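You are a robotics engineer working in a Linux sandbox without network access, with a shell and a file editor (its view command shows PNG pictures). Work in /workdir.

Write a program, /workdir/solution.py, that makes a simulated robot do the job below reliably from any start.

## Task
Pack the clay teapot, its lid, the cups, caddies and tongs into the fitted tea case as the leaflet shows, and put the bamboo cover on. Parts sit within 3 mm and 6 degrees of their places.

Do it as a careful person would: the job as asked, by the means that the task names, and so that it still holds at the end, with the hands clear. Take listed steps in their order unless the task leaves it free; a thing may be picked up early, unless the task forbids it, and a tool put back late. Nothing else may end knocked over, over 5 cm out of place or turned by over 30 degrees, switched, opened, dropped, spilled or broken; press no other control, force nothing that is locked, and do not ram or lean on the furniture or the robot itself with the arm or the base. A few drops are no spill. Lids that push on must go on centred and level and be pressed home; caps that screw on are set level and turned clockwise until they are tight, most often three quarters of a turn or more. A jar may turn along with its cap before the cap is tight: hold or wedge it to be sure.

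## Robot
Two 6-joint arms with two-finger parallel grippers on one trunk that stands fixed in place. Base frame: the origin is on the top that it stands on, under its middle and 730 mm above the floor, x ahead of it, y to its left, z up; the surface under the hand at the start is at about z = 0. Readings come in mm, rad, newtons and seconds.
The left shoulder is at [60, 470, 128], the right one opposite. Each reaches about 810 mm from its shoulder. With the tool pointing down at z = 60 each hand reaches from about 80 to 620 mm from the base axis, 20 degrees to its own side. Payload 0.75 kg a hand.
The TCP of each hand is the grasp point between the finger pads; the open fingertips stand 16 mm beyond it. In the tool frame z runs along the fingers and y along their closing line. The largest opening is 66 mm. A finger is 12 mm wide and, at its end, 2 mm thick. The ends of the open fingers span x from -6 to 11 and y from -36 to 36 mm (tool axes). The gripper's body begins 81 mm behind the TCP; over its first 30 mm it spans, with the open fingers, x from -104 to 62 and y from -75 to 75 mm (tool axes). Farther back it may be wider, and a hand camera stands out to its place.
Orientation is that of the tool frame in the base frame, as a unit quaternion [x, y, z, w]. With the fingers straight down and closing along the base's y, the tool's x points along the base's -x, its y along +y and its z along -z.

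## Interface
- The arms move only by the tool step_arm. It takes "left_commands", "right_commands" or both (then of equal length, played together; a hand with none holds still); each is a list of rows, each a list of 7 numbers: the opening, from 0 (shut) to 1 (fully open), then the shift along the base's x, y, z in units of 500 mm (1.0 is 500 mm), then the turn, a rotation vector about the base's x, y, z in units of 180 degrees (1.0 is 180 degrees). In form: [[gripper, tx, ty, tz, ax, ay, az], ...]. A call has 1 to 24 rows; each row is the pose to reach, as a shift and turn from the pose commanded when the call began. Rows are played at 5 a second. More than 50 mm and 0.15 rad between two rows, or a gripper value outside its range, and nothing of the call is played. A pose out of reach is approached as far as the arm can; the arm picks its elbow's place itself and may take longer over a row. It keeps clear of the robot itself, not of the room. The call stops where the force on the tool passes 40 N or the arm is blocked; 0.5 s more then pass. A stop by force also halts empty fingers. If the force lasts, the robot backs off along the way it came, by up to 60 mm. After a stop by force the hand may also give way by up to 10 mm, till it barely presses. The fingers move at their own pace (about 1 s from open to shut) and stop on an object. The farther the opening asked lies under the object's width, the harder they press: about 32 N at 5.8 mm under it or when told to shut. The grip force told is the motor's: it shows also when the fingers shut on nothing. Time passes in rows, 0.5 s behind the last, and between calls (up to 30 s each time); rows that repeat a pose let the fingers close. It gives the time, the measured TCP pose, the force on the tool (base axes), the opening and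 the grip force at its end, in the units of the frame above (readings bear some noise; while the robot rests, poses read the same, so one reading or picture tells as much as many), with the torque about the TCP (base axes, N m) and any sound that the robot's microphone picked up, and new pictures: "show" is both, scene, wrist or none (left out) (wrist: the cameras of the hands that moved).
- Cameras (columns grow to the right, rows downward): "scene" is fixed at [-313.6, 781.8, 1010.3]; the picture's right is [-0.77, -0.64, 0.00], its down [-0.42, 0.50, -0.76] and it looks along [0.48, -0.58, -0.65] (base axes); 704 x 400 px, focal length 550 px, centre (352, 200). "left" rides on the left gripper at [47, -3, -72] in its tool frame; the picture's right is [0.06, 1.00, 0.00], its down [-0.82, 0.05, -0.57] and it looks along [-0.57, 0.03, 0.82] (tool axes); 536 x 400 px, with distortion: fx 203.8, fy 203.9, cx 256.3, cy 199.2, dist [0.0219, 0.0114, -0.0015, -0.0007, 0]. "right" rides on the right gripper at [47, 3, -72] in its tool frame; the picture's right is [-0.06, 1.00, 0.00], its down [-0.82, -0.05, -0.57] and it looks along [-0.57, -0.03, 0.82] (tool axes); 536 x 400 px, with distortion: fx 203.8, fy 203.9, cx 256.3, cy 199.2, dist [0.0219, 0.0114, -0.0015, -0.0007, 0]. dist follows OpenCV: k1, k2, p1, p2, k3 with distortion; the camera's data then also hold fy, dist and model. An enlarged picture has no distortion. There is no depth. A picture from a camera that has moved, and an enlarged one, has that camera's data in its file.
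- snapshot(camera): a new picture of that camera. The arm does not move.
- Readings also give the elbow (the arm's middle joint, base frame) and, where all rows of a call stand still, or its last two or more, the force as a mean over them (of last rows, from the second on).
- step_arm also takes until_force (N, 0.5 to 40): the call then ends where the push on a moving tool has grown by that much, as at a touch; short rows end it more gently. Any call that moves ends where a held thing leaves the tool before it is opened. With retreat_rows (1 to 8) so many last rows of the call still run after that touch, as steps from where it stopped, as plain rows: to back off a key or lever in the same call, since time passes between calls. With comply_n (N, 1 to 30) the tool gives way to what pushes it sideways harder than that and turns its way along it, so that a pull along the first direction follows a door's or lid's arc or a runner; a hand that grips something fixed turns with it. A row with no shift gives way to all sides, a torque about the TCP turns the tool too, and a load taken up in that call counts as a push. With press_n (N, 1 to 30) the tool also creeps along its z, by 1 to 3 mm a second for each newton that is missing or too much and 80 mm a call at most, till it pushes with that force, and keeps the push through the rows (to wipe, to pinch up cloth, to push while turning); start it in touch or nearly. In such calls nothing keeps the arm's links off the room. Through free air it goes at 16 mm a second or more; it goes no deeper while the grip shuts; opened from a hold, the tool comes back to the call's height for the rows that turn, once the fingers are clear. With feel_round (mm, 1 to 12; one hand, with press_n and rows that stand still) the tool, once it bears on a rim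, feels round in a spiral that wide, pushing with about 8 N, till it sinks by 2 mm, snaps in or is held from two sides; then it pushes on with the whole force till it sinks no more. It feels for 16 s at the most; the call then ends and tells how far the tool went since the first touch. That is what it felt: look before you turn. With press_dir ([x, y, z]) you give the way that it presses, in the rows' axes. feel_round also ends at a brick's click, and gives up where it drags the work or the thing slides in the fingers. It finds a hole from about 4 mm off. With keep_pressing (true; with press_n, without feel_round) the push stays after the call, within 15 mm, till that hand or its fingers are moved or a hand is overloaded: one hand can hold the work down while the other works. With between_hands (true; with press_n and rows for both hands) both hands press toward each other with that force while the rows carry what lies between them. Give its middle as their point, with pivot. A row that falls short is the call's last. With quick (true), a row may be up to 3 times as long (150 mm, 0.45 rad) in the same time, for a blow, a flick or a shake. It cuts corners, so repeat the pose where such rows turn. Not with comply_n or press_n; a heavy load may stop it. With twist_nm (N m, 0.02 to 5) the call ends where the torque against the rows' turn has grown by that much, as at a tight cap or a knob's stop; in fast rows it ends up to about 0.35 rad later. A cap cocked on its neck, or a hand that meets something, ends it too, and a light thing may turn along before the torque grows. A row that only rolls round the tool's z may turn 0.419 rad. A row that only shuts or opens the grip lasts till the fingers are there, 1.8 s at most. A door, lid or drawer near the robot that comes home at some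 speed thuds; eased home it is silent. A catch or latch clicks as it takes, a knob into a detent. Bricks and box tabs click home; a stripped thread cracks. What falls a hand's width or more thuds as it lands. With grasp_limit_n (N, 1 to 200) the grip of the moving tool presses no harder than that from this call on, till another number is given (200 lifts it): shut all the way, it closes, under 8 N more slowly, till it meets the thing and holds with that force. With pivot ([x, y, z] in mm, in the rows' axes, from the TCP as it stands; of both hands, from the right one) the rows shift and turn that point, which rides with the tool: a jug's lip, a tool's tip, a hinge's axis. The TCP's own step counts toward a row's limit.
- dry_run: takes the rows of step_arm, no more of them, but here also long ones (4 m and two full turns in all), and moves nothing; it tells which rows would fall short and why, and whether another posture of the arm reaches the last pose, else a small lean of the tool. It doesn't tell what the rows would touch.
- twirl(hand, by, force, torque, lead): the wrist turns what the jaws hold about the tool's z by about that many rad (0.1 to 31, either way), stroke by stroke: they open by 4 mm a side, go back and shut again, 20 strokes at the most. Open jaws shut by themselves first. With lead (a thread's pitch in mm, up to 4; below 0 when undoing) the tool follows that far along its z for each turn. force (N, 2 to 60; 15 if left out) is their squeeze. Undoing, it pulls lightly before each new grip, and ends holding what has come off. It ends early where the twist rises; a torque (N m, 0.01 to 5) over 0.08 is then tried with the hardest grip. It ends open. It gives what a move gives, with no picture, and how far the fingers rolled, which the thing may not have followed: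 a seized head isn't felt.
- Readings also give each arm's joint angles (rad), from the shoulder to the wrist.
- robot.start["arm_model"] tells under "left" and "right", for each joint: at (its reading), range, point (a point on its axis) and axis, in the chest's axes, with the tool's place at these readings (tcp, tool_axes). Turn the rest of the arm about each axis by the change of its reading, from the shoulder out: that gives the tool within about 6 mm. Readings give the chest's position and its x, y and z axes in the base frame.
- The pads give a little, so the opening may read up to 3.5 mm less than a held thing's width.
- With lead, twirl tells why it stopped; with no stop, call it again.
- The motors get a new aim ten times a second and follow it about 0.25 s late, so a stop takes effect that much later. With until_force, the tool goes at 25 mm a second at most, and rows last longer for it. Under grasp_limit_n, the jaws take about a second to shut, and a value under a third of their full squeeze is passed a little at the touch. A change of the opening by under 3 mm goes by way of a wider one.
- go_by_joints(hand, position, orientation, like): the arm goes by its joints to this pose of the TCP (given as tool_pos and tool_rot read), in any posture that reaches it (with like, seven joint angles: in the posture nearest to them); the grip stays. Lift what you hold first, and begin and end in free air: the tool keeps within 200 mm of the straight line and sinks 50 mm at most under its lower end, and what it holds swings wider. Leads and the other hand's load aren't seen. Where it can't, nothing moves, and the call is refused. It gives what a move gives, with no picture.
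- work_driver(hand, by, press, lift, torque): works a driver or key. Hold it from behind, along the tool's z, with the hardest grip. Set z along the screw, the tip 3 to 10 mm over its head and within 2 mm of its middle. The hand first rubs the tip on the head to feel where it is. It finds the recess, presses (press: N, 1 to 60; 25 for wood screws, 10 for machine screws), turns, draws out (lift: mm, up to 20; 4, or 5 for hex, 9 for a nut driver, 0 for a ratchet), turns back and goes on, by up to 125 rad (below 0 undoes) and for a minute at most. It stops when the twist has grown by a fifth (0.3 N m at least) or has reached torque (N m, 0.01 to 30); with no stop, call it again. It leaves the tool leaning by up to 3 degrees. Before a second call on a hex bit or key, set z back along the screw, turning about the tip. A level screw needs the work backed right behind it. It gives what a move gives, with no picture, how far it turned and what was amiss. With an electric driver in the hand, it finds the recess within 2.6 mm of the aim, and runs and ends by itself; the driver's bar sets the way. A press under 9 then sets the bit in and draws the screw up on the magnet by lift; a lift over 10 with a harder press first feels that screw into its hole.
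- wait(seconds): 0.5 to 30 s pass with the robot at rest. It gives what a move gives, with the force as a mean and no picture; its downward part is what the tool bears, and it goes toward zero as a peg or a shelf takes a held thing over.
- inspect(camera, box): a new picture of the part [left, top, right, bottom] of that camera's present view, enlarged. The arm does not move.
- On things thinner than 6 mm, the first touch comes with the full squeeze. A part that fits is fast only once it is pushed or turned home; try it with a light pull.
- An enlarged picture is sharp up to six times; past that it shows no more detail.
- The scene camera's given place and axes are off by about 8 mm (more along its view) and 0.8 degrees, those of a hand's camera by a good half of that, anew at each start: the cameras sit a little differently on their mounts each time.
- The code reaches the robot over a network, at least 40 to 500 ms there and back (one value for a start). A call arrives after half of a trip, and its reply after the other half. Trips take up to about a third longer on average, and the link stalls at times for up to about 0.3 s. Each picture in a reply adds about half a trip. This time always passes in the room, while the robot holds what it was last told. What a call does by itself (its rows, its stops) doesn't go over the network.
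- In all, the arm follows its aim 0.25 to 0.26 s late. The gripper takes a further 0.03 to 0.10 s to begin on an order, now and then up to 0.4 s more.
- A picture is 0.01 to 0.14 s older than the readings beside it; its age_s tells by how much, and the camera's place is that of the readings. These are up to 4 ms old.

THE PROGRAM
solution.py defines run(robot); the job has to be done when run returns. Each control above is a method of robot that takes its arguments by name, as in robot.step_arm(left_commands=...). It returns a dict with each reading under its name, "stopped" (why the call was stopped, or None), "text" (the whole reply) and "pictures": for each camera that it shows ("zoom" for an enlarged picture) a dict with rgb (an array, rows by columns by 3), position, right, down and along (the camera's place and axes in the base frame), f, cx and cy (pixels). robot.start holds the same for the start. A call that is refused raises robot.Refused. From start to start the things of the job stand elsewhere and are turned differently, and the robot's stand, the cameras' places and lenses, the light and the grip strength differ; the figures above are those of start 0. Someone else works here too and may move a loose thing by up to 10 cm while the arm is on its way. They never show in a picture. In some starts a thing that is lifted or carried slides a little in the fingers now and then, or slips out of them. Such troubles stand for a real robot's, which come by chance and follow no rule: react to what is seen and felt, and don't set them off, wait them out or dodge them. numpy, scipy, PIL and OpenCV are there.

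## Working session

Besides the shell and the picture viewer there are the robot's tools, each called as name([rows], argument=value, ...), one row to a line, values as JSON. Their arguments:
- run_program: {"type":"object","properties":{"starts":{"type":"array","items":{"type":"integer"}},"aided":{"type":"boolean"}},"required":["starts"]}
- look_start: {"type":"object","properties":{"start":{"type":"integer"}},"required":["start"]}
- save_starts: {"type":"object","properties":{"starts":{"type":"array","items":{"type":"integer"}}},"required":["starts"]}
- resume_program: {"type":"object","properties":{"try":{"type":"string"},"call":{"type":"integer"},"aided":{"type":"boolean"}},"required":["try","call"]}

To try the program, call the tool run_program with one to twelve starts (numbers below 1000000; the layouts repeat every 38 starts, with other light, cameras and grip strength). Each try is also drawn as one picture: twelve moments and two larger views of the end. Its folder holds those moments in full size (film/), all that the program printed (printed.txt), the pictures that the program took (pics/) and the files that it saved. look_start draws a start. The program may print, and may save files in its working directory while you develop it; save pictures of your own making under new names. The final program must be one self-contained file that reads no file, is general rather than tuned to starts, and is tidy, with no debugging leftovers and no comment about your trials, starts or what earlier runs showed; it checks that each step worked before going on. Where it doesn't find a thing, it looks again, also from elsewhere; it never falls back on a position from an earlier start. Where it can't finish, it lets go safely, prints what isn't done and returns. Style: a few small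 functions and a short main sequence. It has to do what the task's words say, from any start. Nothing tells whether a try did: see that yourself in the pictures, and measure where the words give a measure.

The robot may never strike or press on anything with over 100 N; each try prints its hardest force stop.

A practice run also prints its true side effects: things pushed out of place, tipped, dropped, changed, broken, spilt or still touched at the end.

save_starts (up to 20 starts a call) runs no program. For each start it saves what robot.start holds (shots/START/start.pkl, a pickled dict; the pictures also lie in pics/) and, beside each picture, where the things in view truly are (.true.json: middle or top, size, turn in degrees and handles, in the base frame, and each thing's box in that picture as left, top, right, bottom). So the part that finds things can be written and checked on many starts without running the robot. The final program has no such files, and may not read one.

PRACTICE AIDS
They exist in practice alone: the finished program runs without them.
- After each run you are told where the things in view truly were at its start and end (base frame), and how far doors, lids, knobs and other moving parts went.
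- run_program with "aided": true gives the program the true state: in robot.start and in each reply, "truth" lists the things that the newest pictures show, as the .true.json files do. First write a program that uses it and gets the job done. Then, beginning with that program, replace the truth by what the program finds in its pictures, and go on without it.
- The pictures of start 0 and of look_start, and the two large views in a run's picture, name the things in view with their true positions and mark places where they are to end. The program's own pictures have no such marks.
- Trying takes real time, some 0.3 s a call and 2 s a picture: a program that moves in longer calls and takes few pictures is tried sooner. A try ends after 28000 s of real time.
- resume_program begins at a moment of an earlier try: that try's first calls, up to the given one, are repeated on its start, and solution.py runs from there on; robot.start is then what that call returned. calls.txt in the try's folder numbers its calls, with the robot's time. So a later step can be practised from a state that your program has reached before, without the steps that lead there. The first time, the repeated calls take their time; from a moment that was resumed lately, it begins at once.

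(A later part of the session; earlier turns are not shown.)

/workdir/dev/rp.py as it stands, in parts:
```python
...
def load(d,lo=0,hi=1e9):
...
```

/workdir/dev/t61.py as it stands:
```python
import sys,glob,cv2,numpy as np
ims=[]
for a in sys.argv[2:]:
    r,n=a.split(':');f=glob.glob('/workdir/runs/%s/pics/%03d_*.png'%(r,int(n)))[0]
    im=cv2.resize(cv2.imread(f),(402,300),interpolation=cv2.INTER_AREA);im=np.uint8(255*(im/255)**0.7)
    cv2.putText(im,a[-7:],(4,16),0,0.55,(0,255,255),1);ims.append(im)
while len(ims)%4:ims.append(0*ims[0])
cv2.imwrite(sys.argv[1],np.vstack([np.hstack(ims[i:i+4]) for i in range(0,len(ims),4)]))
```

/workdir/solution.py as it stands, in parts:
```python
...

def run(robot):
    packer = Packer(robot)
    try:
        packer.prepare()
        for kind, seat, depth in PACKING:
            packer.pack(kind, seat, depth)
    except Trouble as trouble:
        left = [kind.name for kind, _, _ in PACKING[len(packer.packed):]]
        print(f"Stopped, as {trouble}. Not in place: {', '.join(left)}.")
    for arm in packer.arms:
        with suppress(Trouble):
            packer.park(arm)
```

```bash
cd /workdir/runs && for s in 200 208 211 202 205; do echo == $s $(grep go_by 036_start$s/calls.txt | cut -d' ' -f1 | tr '\n' ' '); ls 036_start$s/pics | grep png | sed 's/_\(.\).*/\1/' | tail -n +30 | head -$([ $s = 200 ] && echo 95 || echo 62) | tr '\n' ' '; echo; done
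```

```text
== 200 1 2 189 209 291
112l 114l 116l 123l 125l 128l 130l 137l 139l 141l 143l 145l 152l 154l 156l 159l 161l 167l 169l 172l 174l 176l 182l 185l 187l 189l 191l 197l 202l 222l 226l 229l 234l 236l 238l 245l 249l 252l 258l 260l 262l 270l 272l 274l 276l 282l 286l 291l 293l 295l 302l 305l 307l 309l 317l 321l 326l 332l 335l 338l 343l 345l 347l 354l 356l 358l 360l 367l 371l 374l 377l 380l 385l 387l 389l 395l 397l 399l 401l 407l 412l 415l 418l 421l 427r 429r 431r 438r 440r 442r 444r 452r 456r 460r 462r 
== 208 1 2 193 342
111r 114r 116r 124r 126r 128r 130r 137r 139r 141r 143r 146r 152r 154r 157r 159r 161r 167r 170r 172r 174r 176r 182r 185r 187r 189r 191r 197r 203r 224r 227r 230r 236r 238r 240r 249r 251r 253r 255r 262r 266r 274l 276l 278l 285l 287l 289l 292l 300l 304l 308l 310l 313l 319l 321l 323l 325l 331l 336l 342r 344r 346r 
== 211 1 2
113l 115l 118l 126l 128l 130l 132l 139l 141l 143l 145l 148l 154l 159l 163l 165l 167l 174l 176l 178l 181l 189l 194l 198l 200l 202l 209l 211l 213l 215l 222l 224l 226l 228l 230l 237l 241l 244l 248l 251l 256l 258l 260l 266l 268l 271l 273l 279l 283l 290r 292r 294r 301r 304r 306r 308r 316r 320r 324r 327r 330r 334r 
== 202 1 2 107
121r 123r 129r 133r 136r 155l 157l 159l 167l 188l 190l 192l 200l 203l 205l 207l 213l 218l 222l 224l 226l 233l 235l 237l 239l 247l 252l 256l 258l 260l 267l 269l 271l 273l 279l 283l 290r 292r 294r 300r 303r 305r 307r 315r 319r 324r 326r 328r 334r 336r 338r 340r 349r 353r 357r 359r 361r 368r 370r 372r 374r 382r 
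== 205 1 2 96
108l 110l 118l 121l 124l 129l 131l 133l 141l 143l 146l 148l 154l 159l 163l 165l 167l 175l 177l 179l 181l 190l 194l 198l 200l 203l 209l 211l 213l 215l 222l 226l 233r 235r 237r 243r 245r 248r 250r 258r 262r 267r 269r 271r 278r 280r 283r 285r 293r 297r 302r 304r 306r 312r 314r 316r 318r 327r 331r 334r 337r 340r 
```

save_starts(starts=[200,201,202,203,204,205,206,207,208,209,210,211])

```text
shots/200: start.pkl, pics/000_scene.true.json, pics/000_right.true.json, pics/000_left.true.json
shots/201: start.pkl, pics/000_scene.true.json, pics/000_right.true.json, pics/000_left.true.json
shots/202: start.pkl, pics/000_scene.true.json, pics/000_right.true.json, pics/000_left.true.json
shots/203: start.pkl, pics/000_scene.true.json, pics/000_right.true.json, pics/000_left.true.json
shots/204: start.pkl, pics/000_scene.true.json, pics/000_right.true.json, pics/000_left.true.json
shots/205: start.pkl, pics/000_scene.true.json, pics/000_right.true.json, pics/000_left.true.json
shots/206: start.pkl, pics/000_scene.true.json, pics/000_right.true.json, pics/000_left.true.json
shots/207: start.pkl, pics/000_scene.true.json, pics/000_right.true.json, pics/000_left.true.json
shots/208: start.pkl, pics/000_scene.true.json, pics/000_right.true.json, pics/000_left.true.json
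shots/209: start.pkl, pics/000_scene.true.json, pics/000_right.true.json, pics/000_left.true.json
shots/210: start.pkl, pics/000_scene.true.json, pics/000_right.true.json, pics/000_left.true.json
shots/211: start.pkl, pics/000_scene.true.json, pics/000_right.true.json, pics/000_left.true.json
```

```bash
cd /workdir && R=036_start; python dev/t61.py dev/a.png ${R}200:{116,123,137,197,222,238,245,286} ${R}208:{116,124,137,197,224,240,262,266}; python dev/t61.py dev/b.png ${R}200:{326,347,354,367,371,389,407,412} ${R}211:{202,209,222,237,241,260,279,283}
```

```text
(no output)
```

View /workdir/dev/a.png

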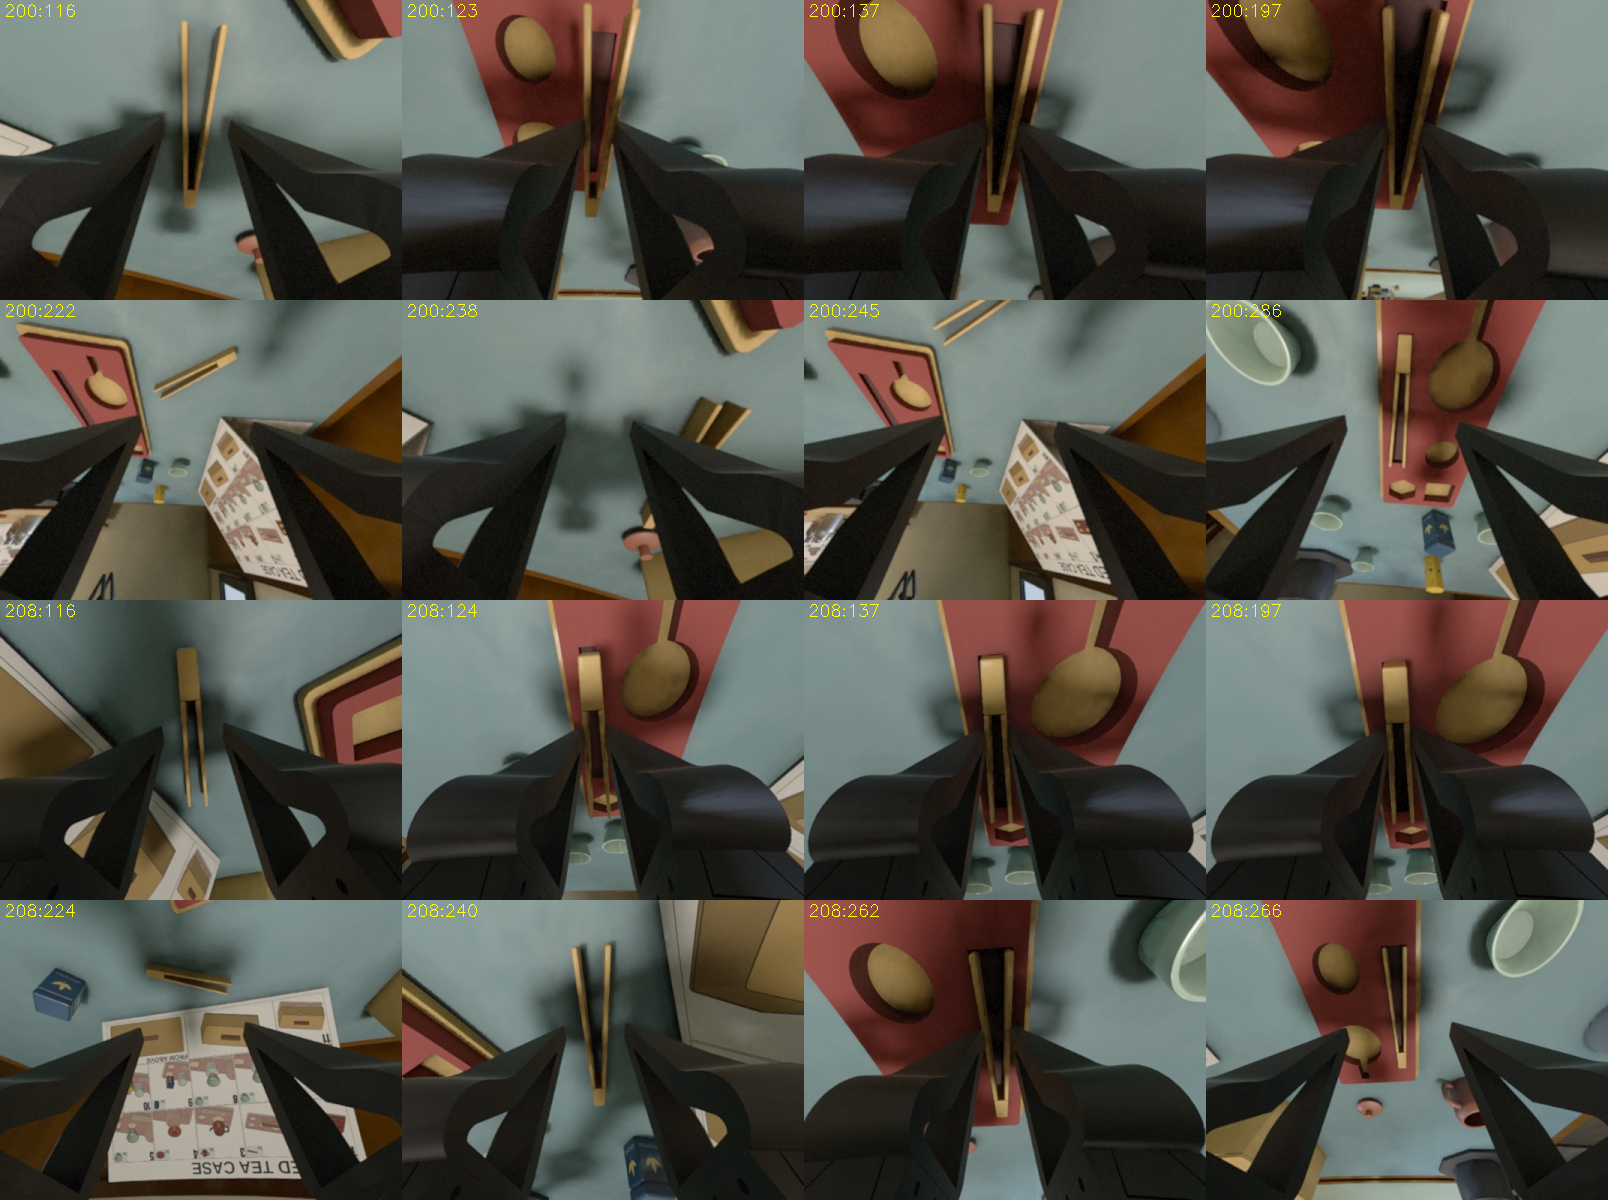

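View /workdir/dev/b.png

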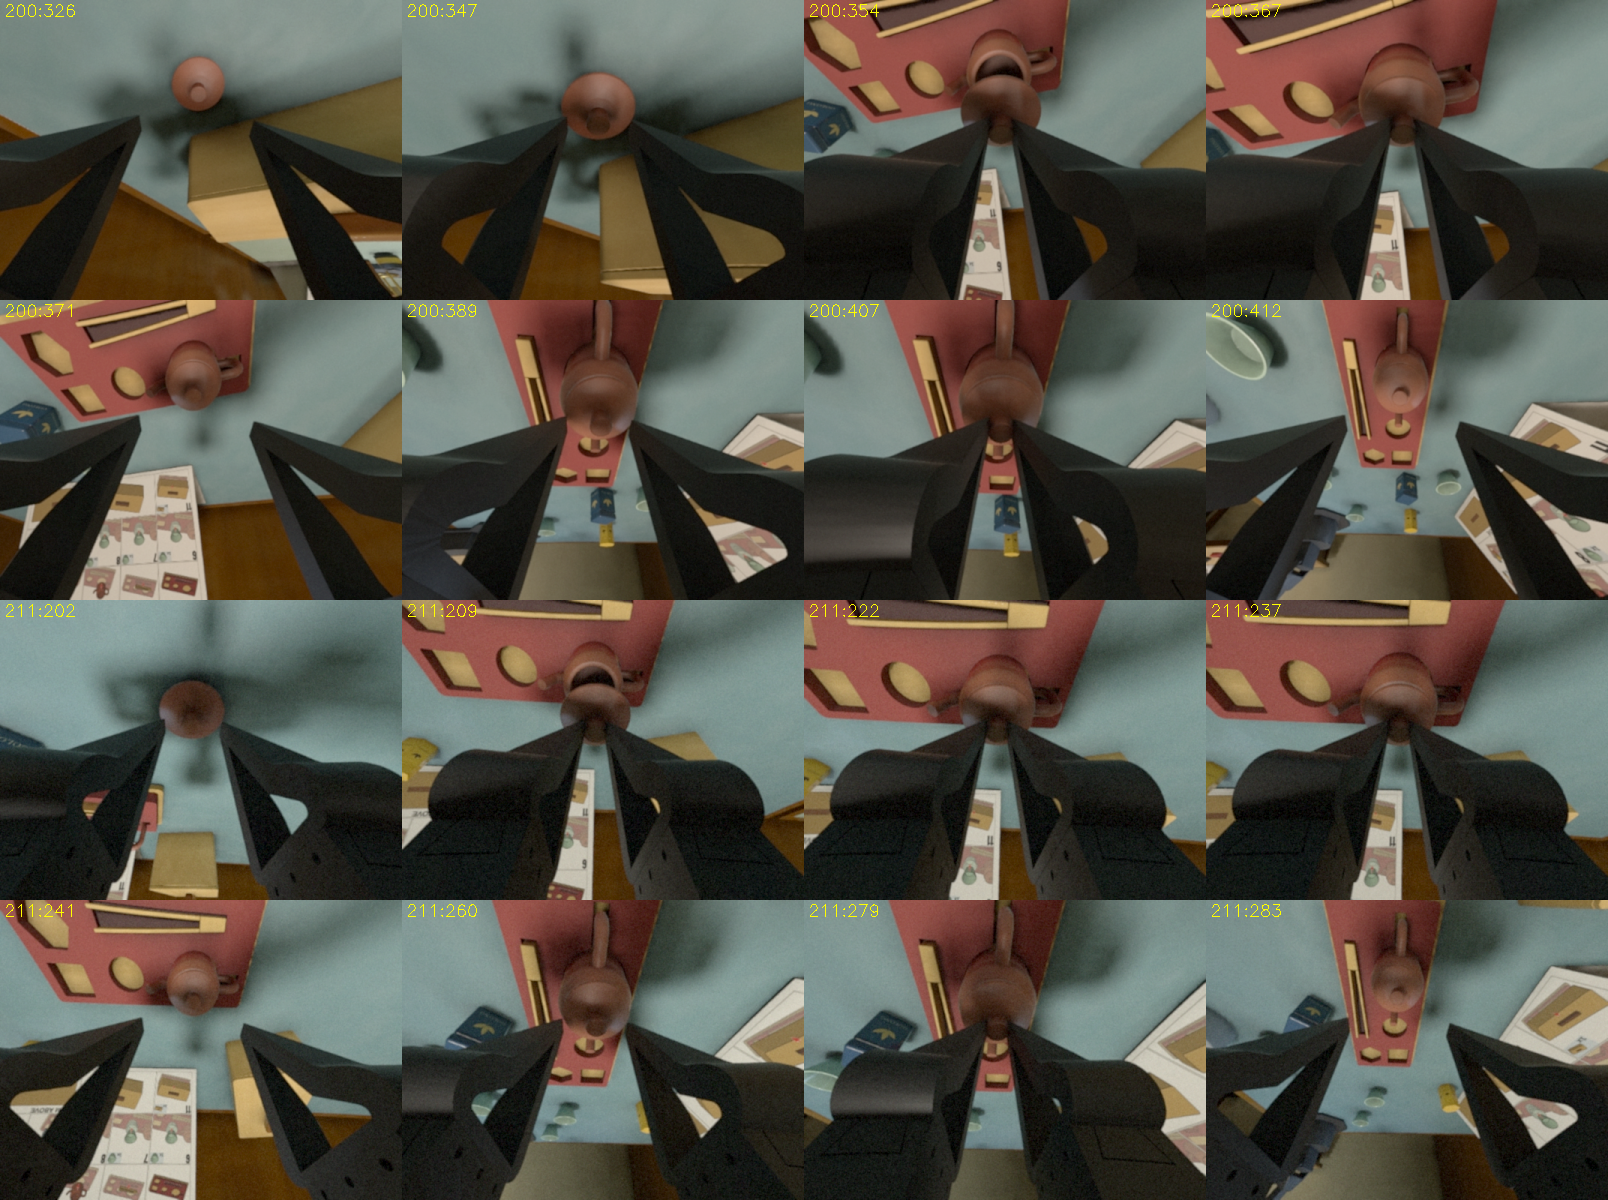

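```bash
cd /workdir && for d in runs/036_*; do n=$(ls $d/pics | grep png | sed 's/.*_\(.\).*/\1/' | tr -d '\n' | sed 's/.*r//' | wc -c); echo $d left-run $n : $(grep snapshot $d/calls.txt | tail -10 | head -1) $(ls $d/pics | grep png | tail -24 | sed 's/.*_\(.\).*/\1/' | tr -d '\n'); done; sed 's/^def run(robot):$/def run(robot):\n    if robot.start["time"] > 100:\n        return/' old/solution_final2.py > old/solution_peek.py && cp old/solution_peek.py solution.py && tail -16 solution.py | head -5; python - <<'EOF'
import pickle
s,C=pickle.load(open('/workdir/runs/020_start176/log.pkl','rb'))
print([list(c[2]) for c in C if c[0]=='snapshot'][0])
EOF
grep -h TROUBLE runs/01[6-9]_*/notes.txt | sed 's/^[0-9]* //; s/\[.*//' | sort | uniq -c | sort -rn
```

```text
runs/036_start200 left-run 10 : 579 898.8 s snapshot rrrrrrrrrrrrrrllllllllll
runs/036_start201 left-run 10 : 448 735.5 s snapshot rrrrrrrrrrrrrrllllllllll
runs/036_start202 left-run 10 : 453 597.7 s snapshot rrrrrrrrrrrrrrllllllllll
runs/036_start203 left-run 10 : 396 519.9 s snapshot rrrrrrrrrrrrrrllllllllll
runs/036_start204 left-run 10 : 386 633.0 s snapshot rrrrrrrrrrrrrrllllllllll
runs/036_start205 left-run 10 : 427 567.6 s snapshot lllllrrrrrrrrrllllllllll
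runs/036_start206 left-run 10 : 433 620.8 s snapshot rrrrrrrrrrrrrrllllllllll
runs/036_start207 left-run 10 : 402 655.8 s snapshot rrrrrrrrrrrrrrllllllllll
runs/036_start208 left-run 10 : 521 692.1 s snapshot rrrrrrrrrrrrrrllllllllll
runs/036_start209 left-run 17 : 415 676.5 s snapshot rrrrrrrlllllllllllllllll
runs/036_start210 left-run 10 : 388 579.7 s snapshot rrrrrrrrrrrrrrllllllllll
runs/036_start211 left-run 10 : 468 676.4 s snapshot rrrrrrrrrrrrrrllllllllll


def run(robot):
    if robot.start["time"] > 100:
        return
['stopped', 'text', 'taken', 'truth', 'pictures']
     14 TROUBLE it does not sit right 
     12 TROUBLE the fingers do not hold it 
      8 TROUBLE no cup in the expected place 
      5 TROUBLE there is no free way 
      5 TROUBLE no tongs in the expected place 
      4 TROUBLE no lid in the expected place 
      2 TROUBLE the cup cannot be found 
      2 TROUBLE no cover in the expected place 
      2 TROUBLE it lies the other way round 
      2 TROUBLE it does not go in 
      1 TROUBLE the cover cannot be packed 
      1 TROUBLE stopped in row 8 (left hand): the force on the tool passed its limit at 40 N (the readings are from after the stop); the commanded pose is now the measured one 
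      1 TROUBLE stopped in row 7 (left hand): the force on the tool passed its limit at 40 N (the readings are from after the stop); the commanded pose is now the measured one 
      1 TROUBLE stopped in row 17 (left hand): the force on the tool passed its limit at 44 N (the readings are from after the stop); the commanded pose is now the measured one 
      1 TROUBLE stopped in row 16 (left hand): the force on the tool passed its limit at 40 N (the readings are from after the stop); the commanded pose is now the measured one 
      1 TROUBLE stopped in row 15 (left hand): the force on the tool passed its limit at 40 N (the readings are from after the stop); the commanded pose is now the measured one 
      1 TROUBLE stopped in row 13 (left hand): the force on the tool passed its limit at 43 N (the readings are from after the stop); the commanded pose is now the measured one 
      1 TROUBLE stopped in row 1 (left hand): the force on the tool passed its limit at 42 N (the readings are from after the stop); the commanded pose is now the measured one 
```

```bash
cd /workdir && sed 's/^def run(robot):$/def run(robot):\n    if robot.start.get("time", 999) > 100:\n        return/' old/solution_final2.py > old/solution_peek.py && cp old/solution_peek.py solution.py && diff old/solution_final2.py solution.py; python -c "
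import pickle;print(pickle.load(open('shots/202/start.pkl','rb'))['time'])"; grep snapshot runs/036_start209/calls.txt | tail -18 | tr '\n' ';'
```

```text
1158a1159,1160
>     if robot.start.get("time", 999) > 100:
>         return
0.0
379 593.9 s snapshot;385 603.9 s snapshot;389 611.3 s snapshot;391 613.1 s snapshot;393 615.4 s snapshot;404 634.6 s snapshot;407 638.8 s snapshot;410 642.5 s snapshot;415 676.5 s snapshot;419 683.3 s snapshot;421 685.1 s snapshot;423 687.4 s snapshot;430 702.4 s snapshot;432 704.6 s snapshot;434 707.3 s snapshot;436 709.8 s snapshot;444 719.7 s snapshot;448 727.3 s snapshot;
```

resume_program(try="036_start202", call=453)

```text
start 202: the program ran to its end; ended at 598 s after 0 calls; force stops 0; side effects: none; picture: runs/038_start202/film.png
truly, at the start (base frame, mm): fitted tea case middle [318.0, -16.0, 12.0], turned -88.0 degrees; bamboo tongs middle [453.0, -7.0, 9.0], turned 49.0 degrees; clay teapot middle [176.0, 160.0, 30.0], turned 19.0 degrees; clay lid middle [303.0, 215.0, 13.0], turned -163.0 degrees; celadon cup middle [150.0, -188.0, 19.0], turned 136.0 degrees; celadon cup middle [236.0, -293.0, 19.0], turned -97.0 degrees; celadon cup middle [178.0, 28.0, 19.0], turned 25.0 degrees; celadon cup middle [370.0, -241.0, 19.0], turned -56.0 degrees; square caddy middle [165.0, -80.0, 31.0], turned 148.0 degrees; six-sided caddy middle [379.0, -329.0, 31.0], turned -168.0 degrees; bamboo cover middle [574.0, 263.0, 56.0], turned -41.0 degrees; leaflet middle [635.0, -211.0, 133.0], turned -92.0 degrees
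truly, at the end (base frame, mm): fitted tea case middle [318.0, -16.0, 12.0], turned -88.0 degrees; bamboo tongs middle [281.0, 7.0, 25.0], turned -88.0 degrees; clay teapot middle [334.0, 46.0, 40.0], turned -89.0 degrees; clay lid middle [333.0, 45.0, 76.0], turned -154.0 degrees; celadon cup middle [336.0, -40.0, 53.0], turned 139.0 degrees; celadon cup middle [337.0, -40.0, 65.0], turned -99.0 degrees; celadon cup middle [335.0, -40.0, 29.0], turned 31.0 degrees; celadon cup middle [336.0, -41.0, 41.0], turned -55.0 degrees; square caddy middle [347.0, -110.0, 41.0], turned -178.0 degrees; six-sided caddy middle [294.0, -111.0, 41.0], turned -147.0 degrees; bamboo cover middle [574.0, 263.0, 56.0], turned -41.0 degrees; leaflet middle [635.0, -211.0, 133.0], turned -92.0 degrees
```

resume_program(try="036_start200", call=579)

```text
start 200: the program ran to its end; ended at 899 s after 0 calls; force stops 0; side effects: none; picture: runs/039_start200/film.png
truly, at the start (base frame, mm): fitted tea case middle [315.0, 0.0, 12.0], turned -90.0 degrees; bamboo tongs middle [462.0, 97.0, 9.0], turned -146.0 degrees; clay teapot middle [97.0, 207.0, 30.0], turned 83.0 degrees; clay lid middle [535.0, 253.0, 13.0], turned 177.0 degrees; celadon cup middle [164.0, -170.0, 19.0], turned 138.0 degrees; celadon cup middle [213.0, -357.0, 19.0], turned -143.0 degrees; celadon cup middle [163.0, 75.0, 19.0], turned 126.0 degrees; celadon cup middle [450.0, -174.0, 19.0], turned -25.0 degrees; square caddy middle [357.0, -189.0, 31.0], turned -28.0 degrees; six-sided caddy middle [384.0, -380.0, 31.0], turned -34.0 degrees; bamboo cover middle [469.0, 395.0, 56.0], turned -14.0 degrees; leaflet middle [630.0, -191.0, 133.0], turned -89.0 degrees
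truly, at the end (base frame, mm): fitted tea case middle [315.0, 0.0, 12.0], turned -90.0 degrees; bamboo tongs middle [278.0, 25.0, 25.0], turned -90.0 degrees; clay teapot middle [332.0, 61.0, 40.0], turned -90.0 degrees; clay lid middle [332.0, 60.0, 76.0], turned 115.0 degrees; celadon cup middle [332.0, -25.0, 53.0], turned 132.0 degrees; celadon cup middle [332.0, -25.0, 65.0], turned -133.0 degrees; celadon cup middle [332.0, -25.0, 29.0], turned 104.0 degrees; celadon cup middle [332.0, -24.0, 41.0], turned -12.0 degrees; square caddy middle [343.0, -94.0, 41.0], turned -1.0 degrees; six-sided caddy middle [288.0, -94.0, 41.0], turned -30.0 degrees; bamboo cover middle [469.0, 395.0, 56.0], turned -14.0 degrees; leaflet middle [630.0, -191.0, 133.0], turned -89.0 degrees
```

resume_program(try="036_start211", call=468)

```text
start 211: the program ran to its end; ended at 677 s after 0 calls; force stops 0; side effects: none; picture: runs/040_start211/film.png
truly, at the start (base frame, mm): fitted tea case middle [315.0, 50.0, 12.0], turned -90.0 degrees; bamboo tongs middle [450.0, 28.0, 9.0], turned 137.0 degrees; clay teapot middle [247.0, 291.0, 30.0], turned -10.0 degrees; clay lid middle [136.0, 200.0, 13.0], turned 142.0 degrees; celadon cup middle [100.0, -36.0, 19.0], turned 110.0 degrees; celadon cup middle [115.0, -162.0, 19.0], turned -104.0 degrees; celadon cup middle [237.0, -364.0, 19.0], turned 75.0 degrees; celadon cup middle [290.0, -213.0, 19.0], turned -24.0 degrees; square caddy middle [203.0, 39.0, 31.0], turned 145.0 degrees; six-sided caddy middle [484.0, -188.0, 31.0], turned 83.0 degrees; bamboo cover middle [566.0, 268.0, 56.0], turned -165.0 degrees; leaflet middle [633.0, -87.0, 133.0], turned -89.0 degrees
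truly, at the end (base frame, mm): fitted tea case middle [315.0, 50.0, 12.0], turned -90.0 degrees; bamboo tongs middle [279.0, 74.0, 25.0], turned -90.0 degrees; clay teapot middle [331.0, 111.0, 40.0], turned -92.0 degrees; clay lid middle [331.0, 110.0, 76.0], turned 132.0 degrees; celadon cup middle [332.0, 25.0, 29.0], turned 42.0 degrees; celadon cup middle [332.0, 25.0, 53.0], turned -98.0 degrees; celadon cup middle [331.0, 26.0, 65.0], turned 65.0 degrees; celadon cup middle [332.0, 26.0, 41.0], turned -26.0 degrees; square caddy middle [342.0, -45.0, 41.0], turned -179.0 degrees; six-sided caddy middle [288.0, -44.0, 41.0], turned 90.0 degrees; bamboo cover middle [566.0, 268.0, 56.0], turned -165.0 degrees; leaflet middle [633.0, -87.0, 133.0], turned -89.0 degrees
```

resume_program(try="036_start210", call=388)

```text
start 210: the program ran to its end; ended at 580 s after 0 calls; force stops 0; side effects: none; picture: runs/041_start210/film.png
truly, at the start (base frame, mm): fitted tea case middle [324.0, -20.0, 12.0], turned 94.0 degrees; bamboo tongs middle [459.0, -111.0, 9.0], turned 59.0 degrees; clay teapot middle [123.0, 149.0, 30.0], turned 89.0 degrees; clay lid middle [255.0, 230.0, 13.0], turned -25.0 degrees; celadon cup middle [200.0, -39.0, 19.0], turned -86.0 degrees; celadon cup middle [227.0, -405.0, 19.0], turned -116.0 degrees; celadon cup middle [108.0, -262.0, 19.0], turned 98.0 degrees; celadon cup middle [150.0, -137.0, 19.0], turned 20.0 degrees; square caddy middle [376.0, -444.0, 31.0], turned 111.0 degrees; six-sided caddy middle [331.0, -301.0, 31.0], turned -42.0 degrees; bamboo cover middle [566.0, 224.0, 56.0], turned 91.0 degrees; leaflet middle [631.0, -203.0, 133.0], turned -94.0 degrees
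truly, at the end (base frame, mm): fitted tea case middle [324.0, -20.0, 12.0], turned 94.0 degrees; bamboo tongs middle [362.0, -42.0, 25.0], turned 94.0 degrees; clay teapot middle [311.0, -83.0, 40.0], turned 94.0 degrees; clay lid middle [311.0, -82.0, 76.0], turned -18.0 degrees; celadon cup middle [304.0, 4.0, 65.0], turned -147.0 degrees; celadon cup middle [305.0, 4.0, 53.0], turned 102.0 degrees; bamboo cover middle [566.0, 224.0, 56.0], turned 91.0 degrees; leaflet middle [631.0, -203.0, 133.0], turned -94.0 degrees
```

resume_program(try="036_start209", call=415)

```text
start 209: the program ran to its end; ended at 677 s after 0 calls; force stops 0; side effects: none; picture: runs/042_start209/film.png
truly, at the start (base frame, mm): fitted tea case middle [314.0, 33.0, 12.0], turned -90.0 degrees; bamboo tongs middle [453.0, 82.0, 9.0], turned 110.0 degrees; clay teapot middle [70.0, 117.0, 30.0], turned 131.0 degrees; clay lid middle [376.0, 246.0, 13.0], turned -45.0 degrees; celadon cup middle [284.0, -233.0, 19.0], turned 105.0 degrees; celadon cup middle [176.0, 11.0, 19.0], turned -1.0 degrees; celadon cup middle [277.0, -339.0, 19.0], turned -125.0 degrees; celadon cup middle [459.0, -192.0, 19.0], turned 119.0 degrees; square caddy middle [209.0, 151.0, 31.0], turned 159.0 degrees; six-sided caddy middle [365.0, -328.0, 31.0], turned 38.0 degrees; bamboo cover middle [539.0, 351.0, 56.0], turned -113.0 degrees; leaflet middle [628.0, -65.0, 133.0], turned -88.0 degrees
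truly, at the end (base frame, mm): fitted tea case middle [314.0, 33.0, 12.0], turned -90.0 degrees; bamboo tongs middle [278.0, 57.0, 25.0], turned -90.0 degrees; clay teapot middle [332.0, 93.0, 40.0], turned -91.0 degrees; clay lid middle [333.0, 92.0, 76.0], turned -39.0 degrees; celadon cup middle [332.0, 8.0, 41.0], turned 97.0 degrees; celadon cup middle [331.0, 8.0, 29.0], turned 9.0 degrees; celadon cup middle [333.0, 9.0, 65.0], turned -115.0 degrees; celadon cup middle [332.0, 9.0, 53.0], turned 120.0 degrees; square caddy middle [340.0, -61.0, 41.0], turned -179.0 degrees; six-sided caddy middle [287.0, -62.0, 41.0], turned 30.0 degrees; bamboo cover middle [514.0, 351.0, 56.0], turned -122.0 degrees; leaflet middle [628.0, -65.0, 133.0], turned -88.0 degrees
```

resume_program(try="036_start208", call=521)

```text
start 208: the program ran to its end; ended at 692 s after 0 calls; force stops 0; side effects: none; picture: runs/043_start208/film.png
truly, at the start (base frame, mm): fitted tea case middle [328.0, -35.0, 12.0], turned -86.0 degrees; bamboo tongs middle [476.0, -158.0, 9.0], turned 66.0 degrees; clay teapot middle [175.0, 128.0, 30.0], turned 155.0 degrees; clay lid middle [344.0, 179.0, 13.0], turned -174.0 degrees; celadon cup middle [170.0, -183.0, 19.0], turned 34.0 degrees; celadon cup middle [385.0, -227.0, 19.0], turned 148.0 degrees; celadon cup middle [191.0, -82.0, 19.0], turned -31.0 degrees; celadon cup middle [256.0, -283.0, 19.0], turned 83.0 degrees; square caddy middle [449.0, -349.0, 31.0], turned 134.0 degrees; six-sided caddy middle [199.0, -366.0, 31.0], turned 109.0 degrees; bamboo cover middle [555.0, 289.0, 56.0], turned -88.0 degrees; leaflet middle [634.0, -149.0, 133.0], turned -92.0 degrees
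truly, at the end (base frame, mm): fitted tea case middle [328.0, -35.0, 12.0], turned -86.0 degrees; bamboo tongs middle [289.0, -12.0, 25.0], turned -86.0 degrees; clay teapot middle [341.0, 28.0, 40.0], turned -87.0 degrees; clay lid middle [341.0, 27.0, 76.0], turned -173.0 degrees; celadon cup middle [346.0, -58.0, 53.0], turned 30.0 degrees; celadon cup middle [346.0, -58.0, 41.0], turned 136.0 degrees; celadon cup middle [346.0, -58.0, 29.0], turned -27.0 degrees; celadon cup middle [346.0, -58.0, 65.0], turned 87.0 degrees; square caddy middle [361.0, -128.0, 41.0], turned 94.0 degrees; six-sided caddy middle [307.0, -131.0, 41.0], turned -146.0 degrees; bamboo cover middle [555.0, 289.0, 56.0], turned -88.0 degrees; leaflet middle [634.0, -149.0, 133.0], turned -92.0 degrees
```

resume_program(try="036_start207", call=402)

```text
start 207: the program ran to its end; ended at 656 s after 0 calls; force stops 0; side effects: none; picture: runs/044_start207/film.png
truly, at the start (base frame, mm): fitted tea case middle [355.0, -77.0, 12.0], turned -91.0 degrees; bamboo tongs middle [486.0, -49.0, 9.0], turned 66.0 degrees; clay teapot middle [306.0, 153.0, 30.0], turned -3.0 degrees; clay lid middle [315.0, 231.0, 13.0], turned 170.0 degrees; celadon cup middle [120.0, -164.0, 19.0], turned 62.0 degrees; celadon cup middle [147.0, -42.0, 19.0], turned -67.0 degrees; celadon cup middle [445.0, -332.0, 19.0], turned -84.0 degrees; square caddy middle [462.0, -213.0, 31.0], turned -85.0 degrees; six-sided caddy middle [240.0, -362.0, 31.0], turned -80.0 degrees; bamboo cover middle [557.0, 215.0, 56.0], turned -97.0 degrees; leaflet middle [641.0, -164.0, 133.0], turned -90.0 degrees
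truly, at the end (base frame, mm): fitted tea case middle [355.0, -77.0, 12.0], turned -91.0 degrees; bamboo tongs middle [319.0, -51.0, 25.0], turned -91.0 degrees; clay teapot middle [372.0, -15.0, 40.0], turned -91.0 degrees; clay lid middle [373.0, -15.0, 76.0], turned 176.0 degrees; celadon cup middle [371.0, -103.0, 53.0], turned 66.0 degrees; celadon cup middle [372.0, -103.0, 41.0], turned -82.0 degrees; celadon cup middle [371.0, -103.0, 29.0], turned -71.0 degrees; celadon cup middle [371.0, -103.0, 65.0], turned -88.0 degrees; square caddy middle [381.0, -172.0, 41.0], turned -91.0 degrees; six-sided caddy middle [326.0, -171.0, 41.0], turned -91.0 degrees; bamboo cover middle [557.0, 215.0, 56.0], turned -97.0 degrees; leaflet middle [641.0, -164.0, 133.0], turned -90.0 degrees
```

resume_program(try="036_start206", call=433)

```text
start 206: the program ran to its end; ended at 621 s after 0 calls; force stops 0; side effects: none; picture: runs/045_start206/film.png
truly, at the start (base frame, mm): fitted tea case middle [297.0, 58.0, 12.0], turned -89.0 degrees; bamboo tongs middle [428.0, 38.0, 9.0], turned -68.0 degrees; clay teapot middle [239.0, 290.0, 30.0], turned 150.0 degrees; clay lid middle [421.0, 222.0, 13.0], turned -98.0 degrees; celadon cup middle [141.0, 100.0, 19.0], turned 128.0 degrees; celadon cup middle [136.0, -230.0, 19.0], turned 144.0 degrees; celadon cup middle [347.0, -144.0, 19.0], turned -103.0 degrees; celadon cup middle [184.0, -337.0, 19.0], turned 19.0 degrees; square caddy middle [303.0, -235.0, 31.0], turned 122.0 degrees; six-sided caddy middle [560.0, -285.0, 31.0], turned -66.0 degrees; bamboo cover middle [547.0, 399.0, 56.0], turned -174.0 degrees; leaflet middle [624.0, 3.0, 133.0], turned -97.0 degrees
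truly, at the end (base frame, mm): fitted tea case middle [297.0, 58.0, 12.0], turned -89.0 degrees; bamboo tongs middle [259.0, 82.0, 25.0], turned -89.0 degrees; clay teapot middle [313.0, 120.0, 40.0], turned -89.0 degrees; clay lid middle [313.0, 119.0, 76.0], turned -102.0 degrees; celadon cup middle [315.0, 33.0, 29.0], turned 130.0 degrees; celadon cup middle [315.0, 34.0, 53.0], turned 134.0 degrees; celadon cup middle [315.0, 34.0, 41.0], turned -77.0 degrees; celadon cup middle [314.0, 35.0, 65.0], turned -27.0 degrees; square caddy middle [326.0, -36.0, 41.0], turned 91.0 degrees; six-sided caddy middle [271.0, -37.0, 41.0], turned -89.0 degrees; bamboo cover middle [547.0, 399.0, 56.0], turned -174.0 degrees; leaflet middle [624.0, 3.0, 133.0], turned -97.0 degrees
```

resume_program(try="036_start205", call=427)

```text
start 205: the program ran to its end; ended at 568 s after 0 calls; force stops 0; side effects: none; picture: runs/046_start205/film.png
truly, at the start (base frame, mm): fitted tea case middle [322.0, -51.0, 12.0], turned 90.0 degrees; bamboo tongs middle [352.0, 195.0, 9.0], turned -119.0 degrees; clay teapot middle [213.0, 154.0, 30.0], turned 168.0 degrees; clay lid middle [451.0, -11.0, 13.0], turned -5.0 degrees; celadon cup middle [448.0, -197.0, 19.0], turned 86.0 degrees; celadon cup middle [70.0, -86.0, 19.0], turned 3.0 degrees; celadon cup middle [330.0, -274.0, 19.0], turned -171.0 degrees; celadon cup middle [55.0, -190.0, 19.0], turned 54.0 degrees; square caddy middle [212.0, -27.0, 31.0], turned -21.0 degrees; six-sided caddy middle [452.0, -96.0, 31.0], turned -17.0 degrees; bamboo cover middle [543.0, 315.0, 56.0], turned -50.0 degrees; leaflet middle [644.0, -198.0, 133.0], turned -89.0 degrees
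truly, at the end (base frame, mm): fitted tea case middle [323.0, -51.0, 12.0], turned 90.0 degrees; bamboo tongs middle [359.0, -75.0, 25.0], turned 91.0 degrees; clay teapot middle [306.0, -112.0, 40.0], turned 90.0 degrees; clay lid middle [306.0, -111.0, 76.0], turned -1.0 degrees; celadon cup middle [306.0, -25.0, 29.0], turned 83.0 degrees; celadon cup middle [306.0, -26.0, 53.0], turned 1.0 degrees; celadon cup middle [306.0, -26.0, 41.0], turned -161.0 degrees; celadon cup middle [305.0, -26.0, 65.0], turned 58.0 degrees; bamboo cover middle [543.0, 315.0, 56.0], turned -50.0 degrees; leaflet middle [644.0, -198.0, 133.0], turned -89.0 degrees
```

```bash
cd /workdir/runs && for s in 210 205; do grep snapshot 036_start$s/calls.txt | tail -12 | head -3 | tr '\n' ';'; echo; done
```

```text
378 563.3 s snapshot;382 568.8 s snapshot;388 579.7 s snapshot;
417 553.9 s snapshot;421 558.4 s snapshot;427 567.6 s snapshot;
```

resume_program(try="036_start205", call=421)

```text
start 205: the program ran to its end; ended at 558 s after 0 calls; force stops 0; side effects: none; picture: runs/047_start205/film.png
truly, at the start (base frame, mm): fitted tea case middle [322.0, -51.0, 12.0], turned 90.0 degrees; bamboo tongs middle [352.0, 195.0, 9.0], turned -119.0 degrees; clay teapot middle [213.0, 154.0, 30.0], turned 168.0 degrees; clay lid middle [451.0, -11.0, 13.0], turned -5.0 degrees; celadon cup middle [448.0, -197.0, 19.0], turned 86.0 degrees; celadon cup middle [70.0, -86.0, 19.0], turned 3.0 degrees; celadon cup middle [330.0, -274.0, 19.0], turned -171.0 degrees; celadon cup middle [55.0, -190.0, 19.0], turned 54.0 degrees; square caddy middle [212.0, -27.0, 31.0], turned -21.0 degrees; six-sided caddy middle [452.0, -96.0, 31.0], turned -17.0 degrees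; bamboo cover middle [543.0, 315.0, 56.0], turned -50.0 degrees; leaflet middle [644.0, -198.0, 133.0], turned -89.0 degrees
truly, at the end (base frame, mm): fitted tea case middle [323.0, -51.0, 12.0], turned 90.0 degrees; bamboo tongs middle [359.0, -75.0, 25.0], turned 91.0 degrees; clay teapot middle [306.0, -112.0, 40.0], turned 90.0 degrees; clay lid middle [306.0, -111.0, 76.0], turned -1.0 degrees; celadon cup middle [306.0, -25.0, 29.0], turned 83.0 degrees; celadon cup middle [306.0, -26.0, 53.0], turned 1.0 degrees; celadon cup middle [306.0, -26.0, 41.0], turned -161.0 degrees; celadon cup middle [305.0, -26.0, 65.0], turned 58.0 degrees; square caddy middle [295.0, 44.0, 41.0], turned -90.0 degrees; six-sided caddy middle [349.0, 43.0, 41.0], turned -30.0 degrees; bamboo cover middle [543.0, 315.0, 56.0], turned -50.0 degrees; leaflet middle [644.0, -198.0, 133.0], turned -89.0 degrees
```

resume_program(try="036_start210", call=382)

```text
start 210: the program ran to its end; ended at 569 s after 0 calls; force stops 0; side effects: none; picture: runs/048_start210/film.png
truly, at the start (base frame, mm): fitted tea case middle [324.0, -20.0, 12.0], turned 94.0 degrees; bamboo tongs middle [459.0, -111.0, 9.0], turned 59.0 degrees; clay teapot middle [123.0, 149.0, 30.0], turned 89.0 degrees; clay lid middle [255.0, 230.0, 13.0], turned -25.0 degrees; celadon cup middle [200.0, -39.0, 19.0], turned -86.0 degrees; celadon cup middle [227.0, -405.0, 19.0], turned -116.0 degrees; celadon cup middle [108.0, -262.0, 19.0], turned 98.0 degrees; celadon cup middle [150.0, -137.0, 19.0], turned 20.0 degrees; square caddy middle [376.0, -444.0, 31.0], turned 111.0 degrees; six-sided caddy middle [331.0, -301.0, 31.0], turned -42.0 degrees; bamboo cover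 middle [566.0, 224.0, 56.0], turned 91.0 degrees; leaflet middle [631.0, -203.0, 133.0], turned -94.0 degrees
truly, at the end (base frame, mm): fitted tea case middle [324.0, -20.0, 12.0], turned 94.0 degrees; bamboo tongs middle [362.0, -42.0, 25.0], turned 94.0 degrees; clay teapot middle [311.0, -83.0, 40.0], turned 94.0 degrees; clay lid middle [311.0, -82.0, 76.0], turned -18.0 degrees; celadon cup middle [305.0, 3.0, 29.0], turned -79.0 degrees; celadon cup middle [304.0, 4.0, 65.0], turned -147.0 degrees; celadon cup middle [305.0, 4.0, 53.0], turned 102.0 degrees; celadon cup middle [306.0, 4.0, 41.0], turned 27.0 degrees; square caddy middle [290.0, 71.0, 41.0], turned 94.0 degrees; six-sided caddy middle [344.0, 75.0, 41.0], turned -26.0 degrees; bamboo cover middle [566.0, 224.0, 56.0], turned 91.0 degrees; leaflet middle [631.0, -203.0, 133.0], turned -94.0 degrees
```

resume_program(try="036_start204", call=386)

```text
start 204: the program ran to its end; ended at 633 s after 0 calls; force stops 0; side effects: none; picture: runs/049_start204/film.png
truly, at the start (base frame, mm): fitted tea case middle [321.0, -14.0, 12.0], turned -92.0 degrees; bamboo tongs middle [448.0, -117.0, 9.0], turned 75.0 degrees; clay teapot middle [113.0, 141.0, 30.0], turned 106.0 degrees; clay lid middle [302.0, 217.0, 13.0], turned -69.0 degrees; celadon cup middle [323.0, -366.0, 19.0], turned 90.0 degrees; celadon cup middle [189.0, -281.0, 19.0], turned -42.0 degrees; celadon cup middle [323.0, -255.0, 19.0], turned -146.0 degrees; celadon cup middle [168.0, -37.0, 19.0], turned 164.0 degrees; square caddy middle [229.0, -184.0, 31.0], turned -5.0 degrees; six-sided caddy middle [474.0, -327.0, 31.0], turned -54.0 degrees; bamboo cover middle [542.0, 289.0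, 56.0], turned -136.0 degrees; leaflet middle [634.0, -98.0, 133.0], turned -87.0 degrees
truly, at the end (base frame, mm): fitted tea case middle [321.0, -14.0, 12.0], turned -92.0 degrees; bamboo tongs middle [285.0, 13.0, 25.0], turned -93.0 degrees; clay teapot middle [340.0, 47.0, 40.0], turned -92.0 degrees; clay lid middle [340.0, 45.0, 76.0], turned -72.0 degrees; celadon cup middle [337.0, -39.0, 65.0], turned 93.0 degrees; celadon cup middle [337.0, -39.0, 53.0], turned -43.0 degrees; celadon cup middle [337.0, -39.0, 41.0], turned -138.0 degrees; celadon cup middle [338.0, -40.0, 29.0], turned 160.0 degrees; square caddy middle [344.0, -109.0, 41.0], turned -2.0 degrees; six-sided caddy middle [290.0, -107.0, 41.0], turned -32.0 degrees; bamboo cover middle [542.0, 289.0, 56.0], turned -136.0 degrees; leaflet middle [634.0, -98.0, 133.0], turned -87.0 degrees
```

resume_program(try="036_start203", call=396)

```text
start 203: the program ran to its end; ended at 520 s after 0 calls; force stops 0; side effects: none; picture: runs/050_start203/film.png
truly, at the start (base frame, mm): fitted tea case middle [315.0, 50.0, 12.0], turned -90.0 degrees; bamboo tongs middle [140.0, -9.0, 9.0], turned -125.0 degrees; clay teapot middle [65.0, 287.0, 30.0], turned 170.0 degrees; clay lid middle [259.0, 260.0, 13.0], turned -112.0 degrees; celadon cup middle [173.0, 127.0, 19.0], turned 43.0 degrees; celadon cup middle [298.0, -243.0, 19.0], turned 6.0 degrees; celadon cup middle [184.0, -126.0, 19.0], turned 118.0 degrees; celadon cup middle [440.0, 45.0, 19.0], turned -105.0 degrees; square caddy middle [427.0, -205.0, 31.0], turned 125.0 degrees; six-sided caddy middle [283.0, -318.0, 31.0], turned 14.0 degrees; bamboo cover middle [565.0, 340.0, 56.0], turned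 -123.0 degrees; leaflet middle [624.0, -48.0, 133.0], turned -92.0 degrees
truly, at the end (base frame, mm): fitted tea case middle [315.0, 50.0, 12.0], turned -90.0 degrees; bamboo tongs middle [278.0, 73.0, 29.0], turned -91.0 degrees; clay teapot middle [333.0, 110.0, 40.0], turned -90.0 degrees; clay lid middle [332.0, 109.0, 76.0], turned -113.0 degrees; celadon cup middle [332.0, 25.0, 41.0], turned 38.0 degrees; celadon cup middle [332.0, 25.0, 65.0], turned 126.0 degrees; celadon cup middle [332.0, 24.0, 53.0], turned 118.0 degrees; celadon cup middle [332.0, 26.0, 29.0], turned -87.0 degrees; square caddy middle [341.0, -45.0, 41.0], turned 90.0 degrees; six-sided caddy middle [288.0, -44.0, 41.0], turned 30.0 degrees; bamboo cover middle [565.0, 340.0, 56.0], turned -123.0 degrees; leaflet middle [624.0, -48.0, 133.0], turned -92.0 degrees
```

resume_program(try="036_start201", call=448)

```text
start 201: the program ran to its end; ended at 736 s after 0 calls; force stops 0; side effects: none; picture: runs/051_start201/film.png
truly, at the start (base frame, mm): fitted tea case middle [322.0, 41.0, 12.0], turned -95.0 degrees; bamboo tongs middle [429.0, -97.0, 9.0], turned -85.0 degrees; clay teapot middle [161.0, 214.0, 30.0], turned -164.0 degrees; clay lid middle [337.0, 247.0, 13.0], turned -40.0 degrees; celadon cup middle [242.0, -191.0, 19.0], turned -33.0 degrees; celadon cup middle [166.0, 63.0, 19.0], turned -99.0 degrees; celadon cup middle [444.0, -381.0, 19.0], turned 167.0 degrees; celadon cup middle [137.0, -179.0, 19.0], turned -89.0 degrees; square caddy middle [433.0, -248.0, 31.0], turned 161.0 degrees; six-sided caddy middle [347.0, -239.0, 31.0], turned -109.0 degrees; bamboo cover middle [562.0, 253.0, 56.0], turned 0.0 degrees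; leaflet middle [628.0, -117.0, 133.0], turned -88.0 degrees
truly, at the end (base frame, mm): fitted tea case middle [322.0, 41.0, 12.0], turned -95.0 degrees; bamboo tongs middle [288.0, 68.0, 25.0], turned -95.0 degrees; clay teapot middle [344.0, 101.0, 40.0], turned -96.0 degrees; clay lid middle [344.0, 100.0, 76.0], turned -41.0 degrees; celadon cup middle [336.0, 14.0, 41.0], turned -38.0 degrees; celadon cup middle [336.0, 15.0, 29.0], turned -96.0 degrees; celadon cup middle [336.0, 14.0, 65.0], turned 170.0 degrees; celadon cup middle [336.0, 14.0, 53.0], turned -95.0 degrees; square caddy middle [340.0, -56.0, 41.0], turned 85.0 degrees; six-sided caddy middle [286.0, -51.0, 41.0], turned -94.0 degrees; bamboo cover middle [562.0, 253.0, 56.0], turned 0.0 degrees; leaflet middle [628.0, -117.0, 133.0], turned -88.0 degrees
```

```bash
cd /workdir && cp old/solution_final2.py solution.py && ls runs/036_start203/pics | grep png | sed 's/_\(.\).*/\1/' | tail -n +30 | head -30 | tr '\n' ' '; L=$(ls runs/036_start203/pics | grep png | tail -n +30 | head -20 | cut -c1-3 | sed 's/^/036_start203:/'); python dev/t61.py dev/a.png $L
```

```text
112l 114l 116l 123l 125l 127l 129l 136l 138l 140l 143l 145l 151l 156l 160l 162l 164l 171l 173l 175l 178l 186l 191l 195l 197l 199l 206l 208l 210l 212l 
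```

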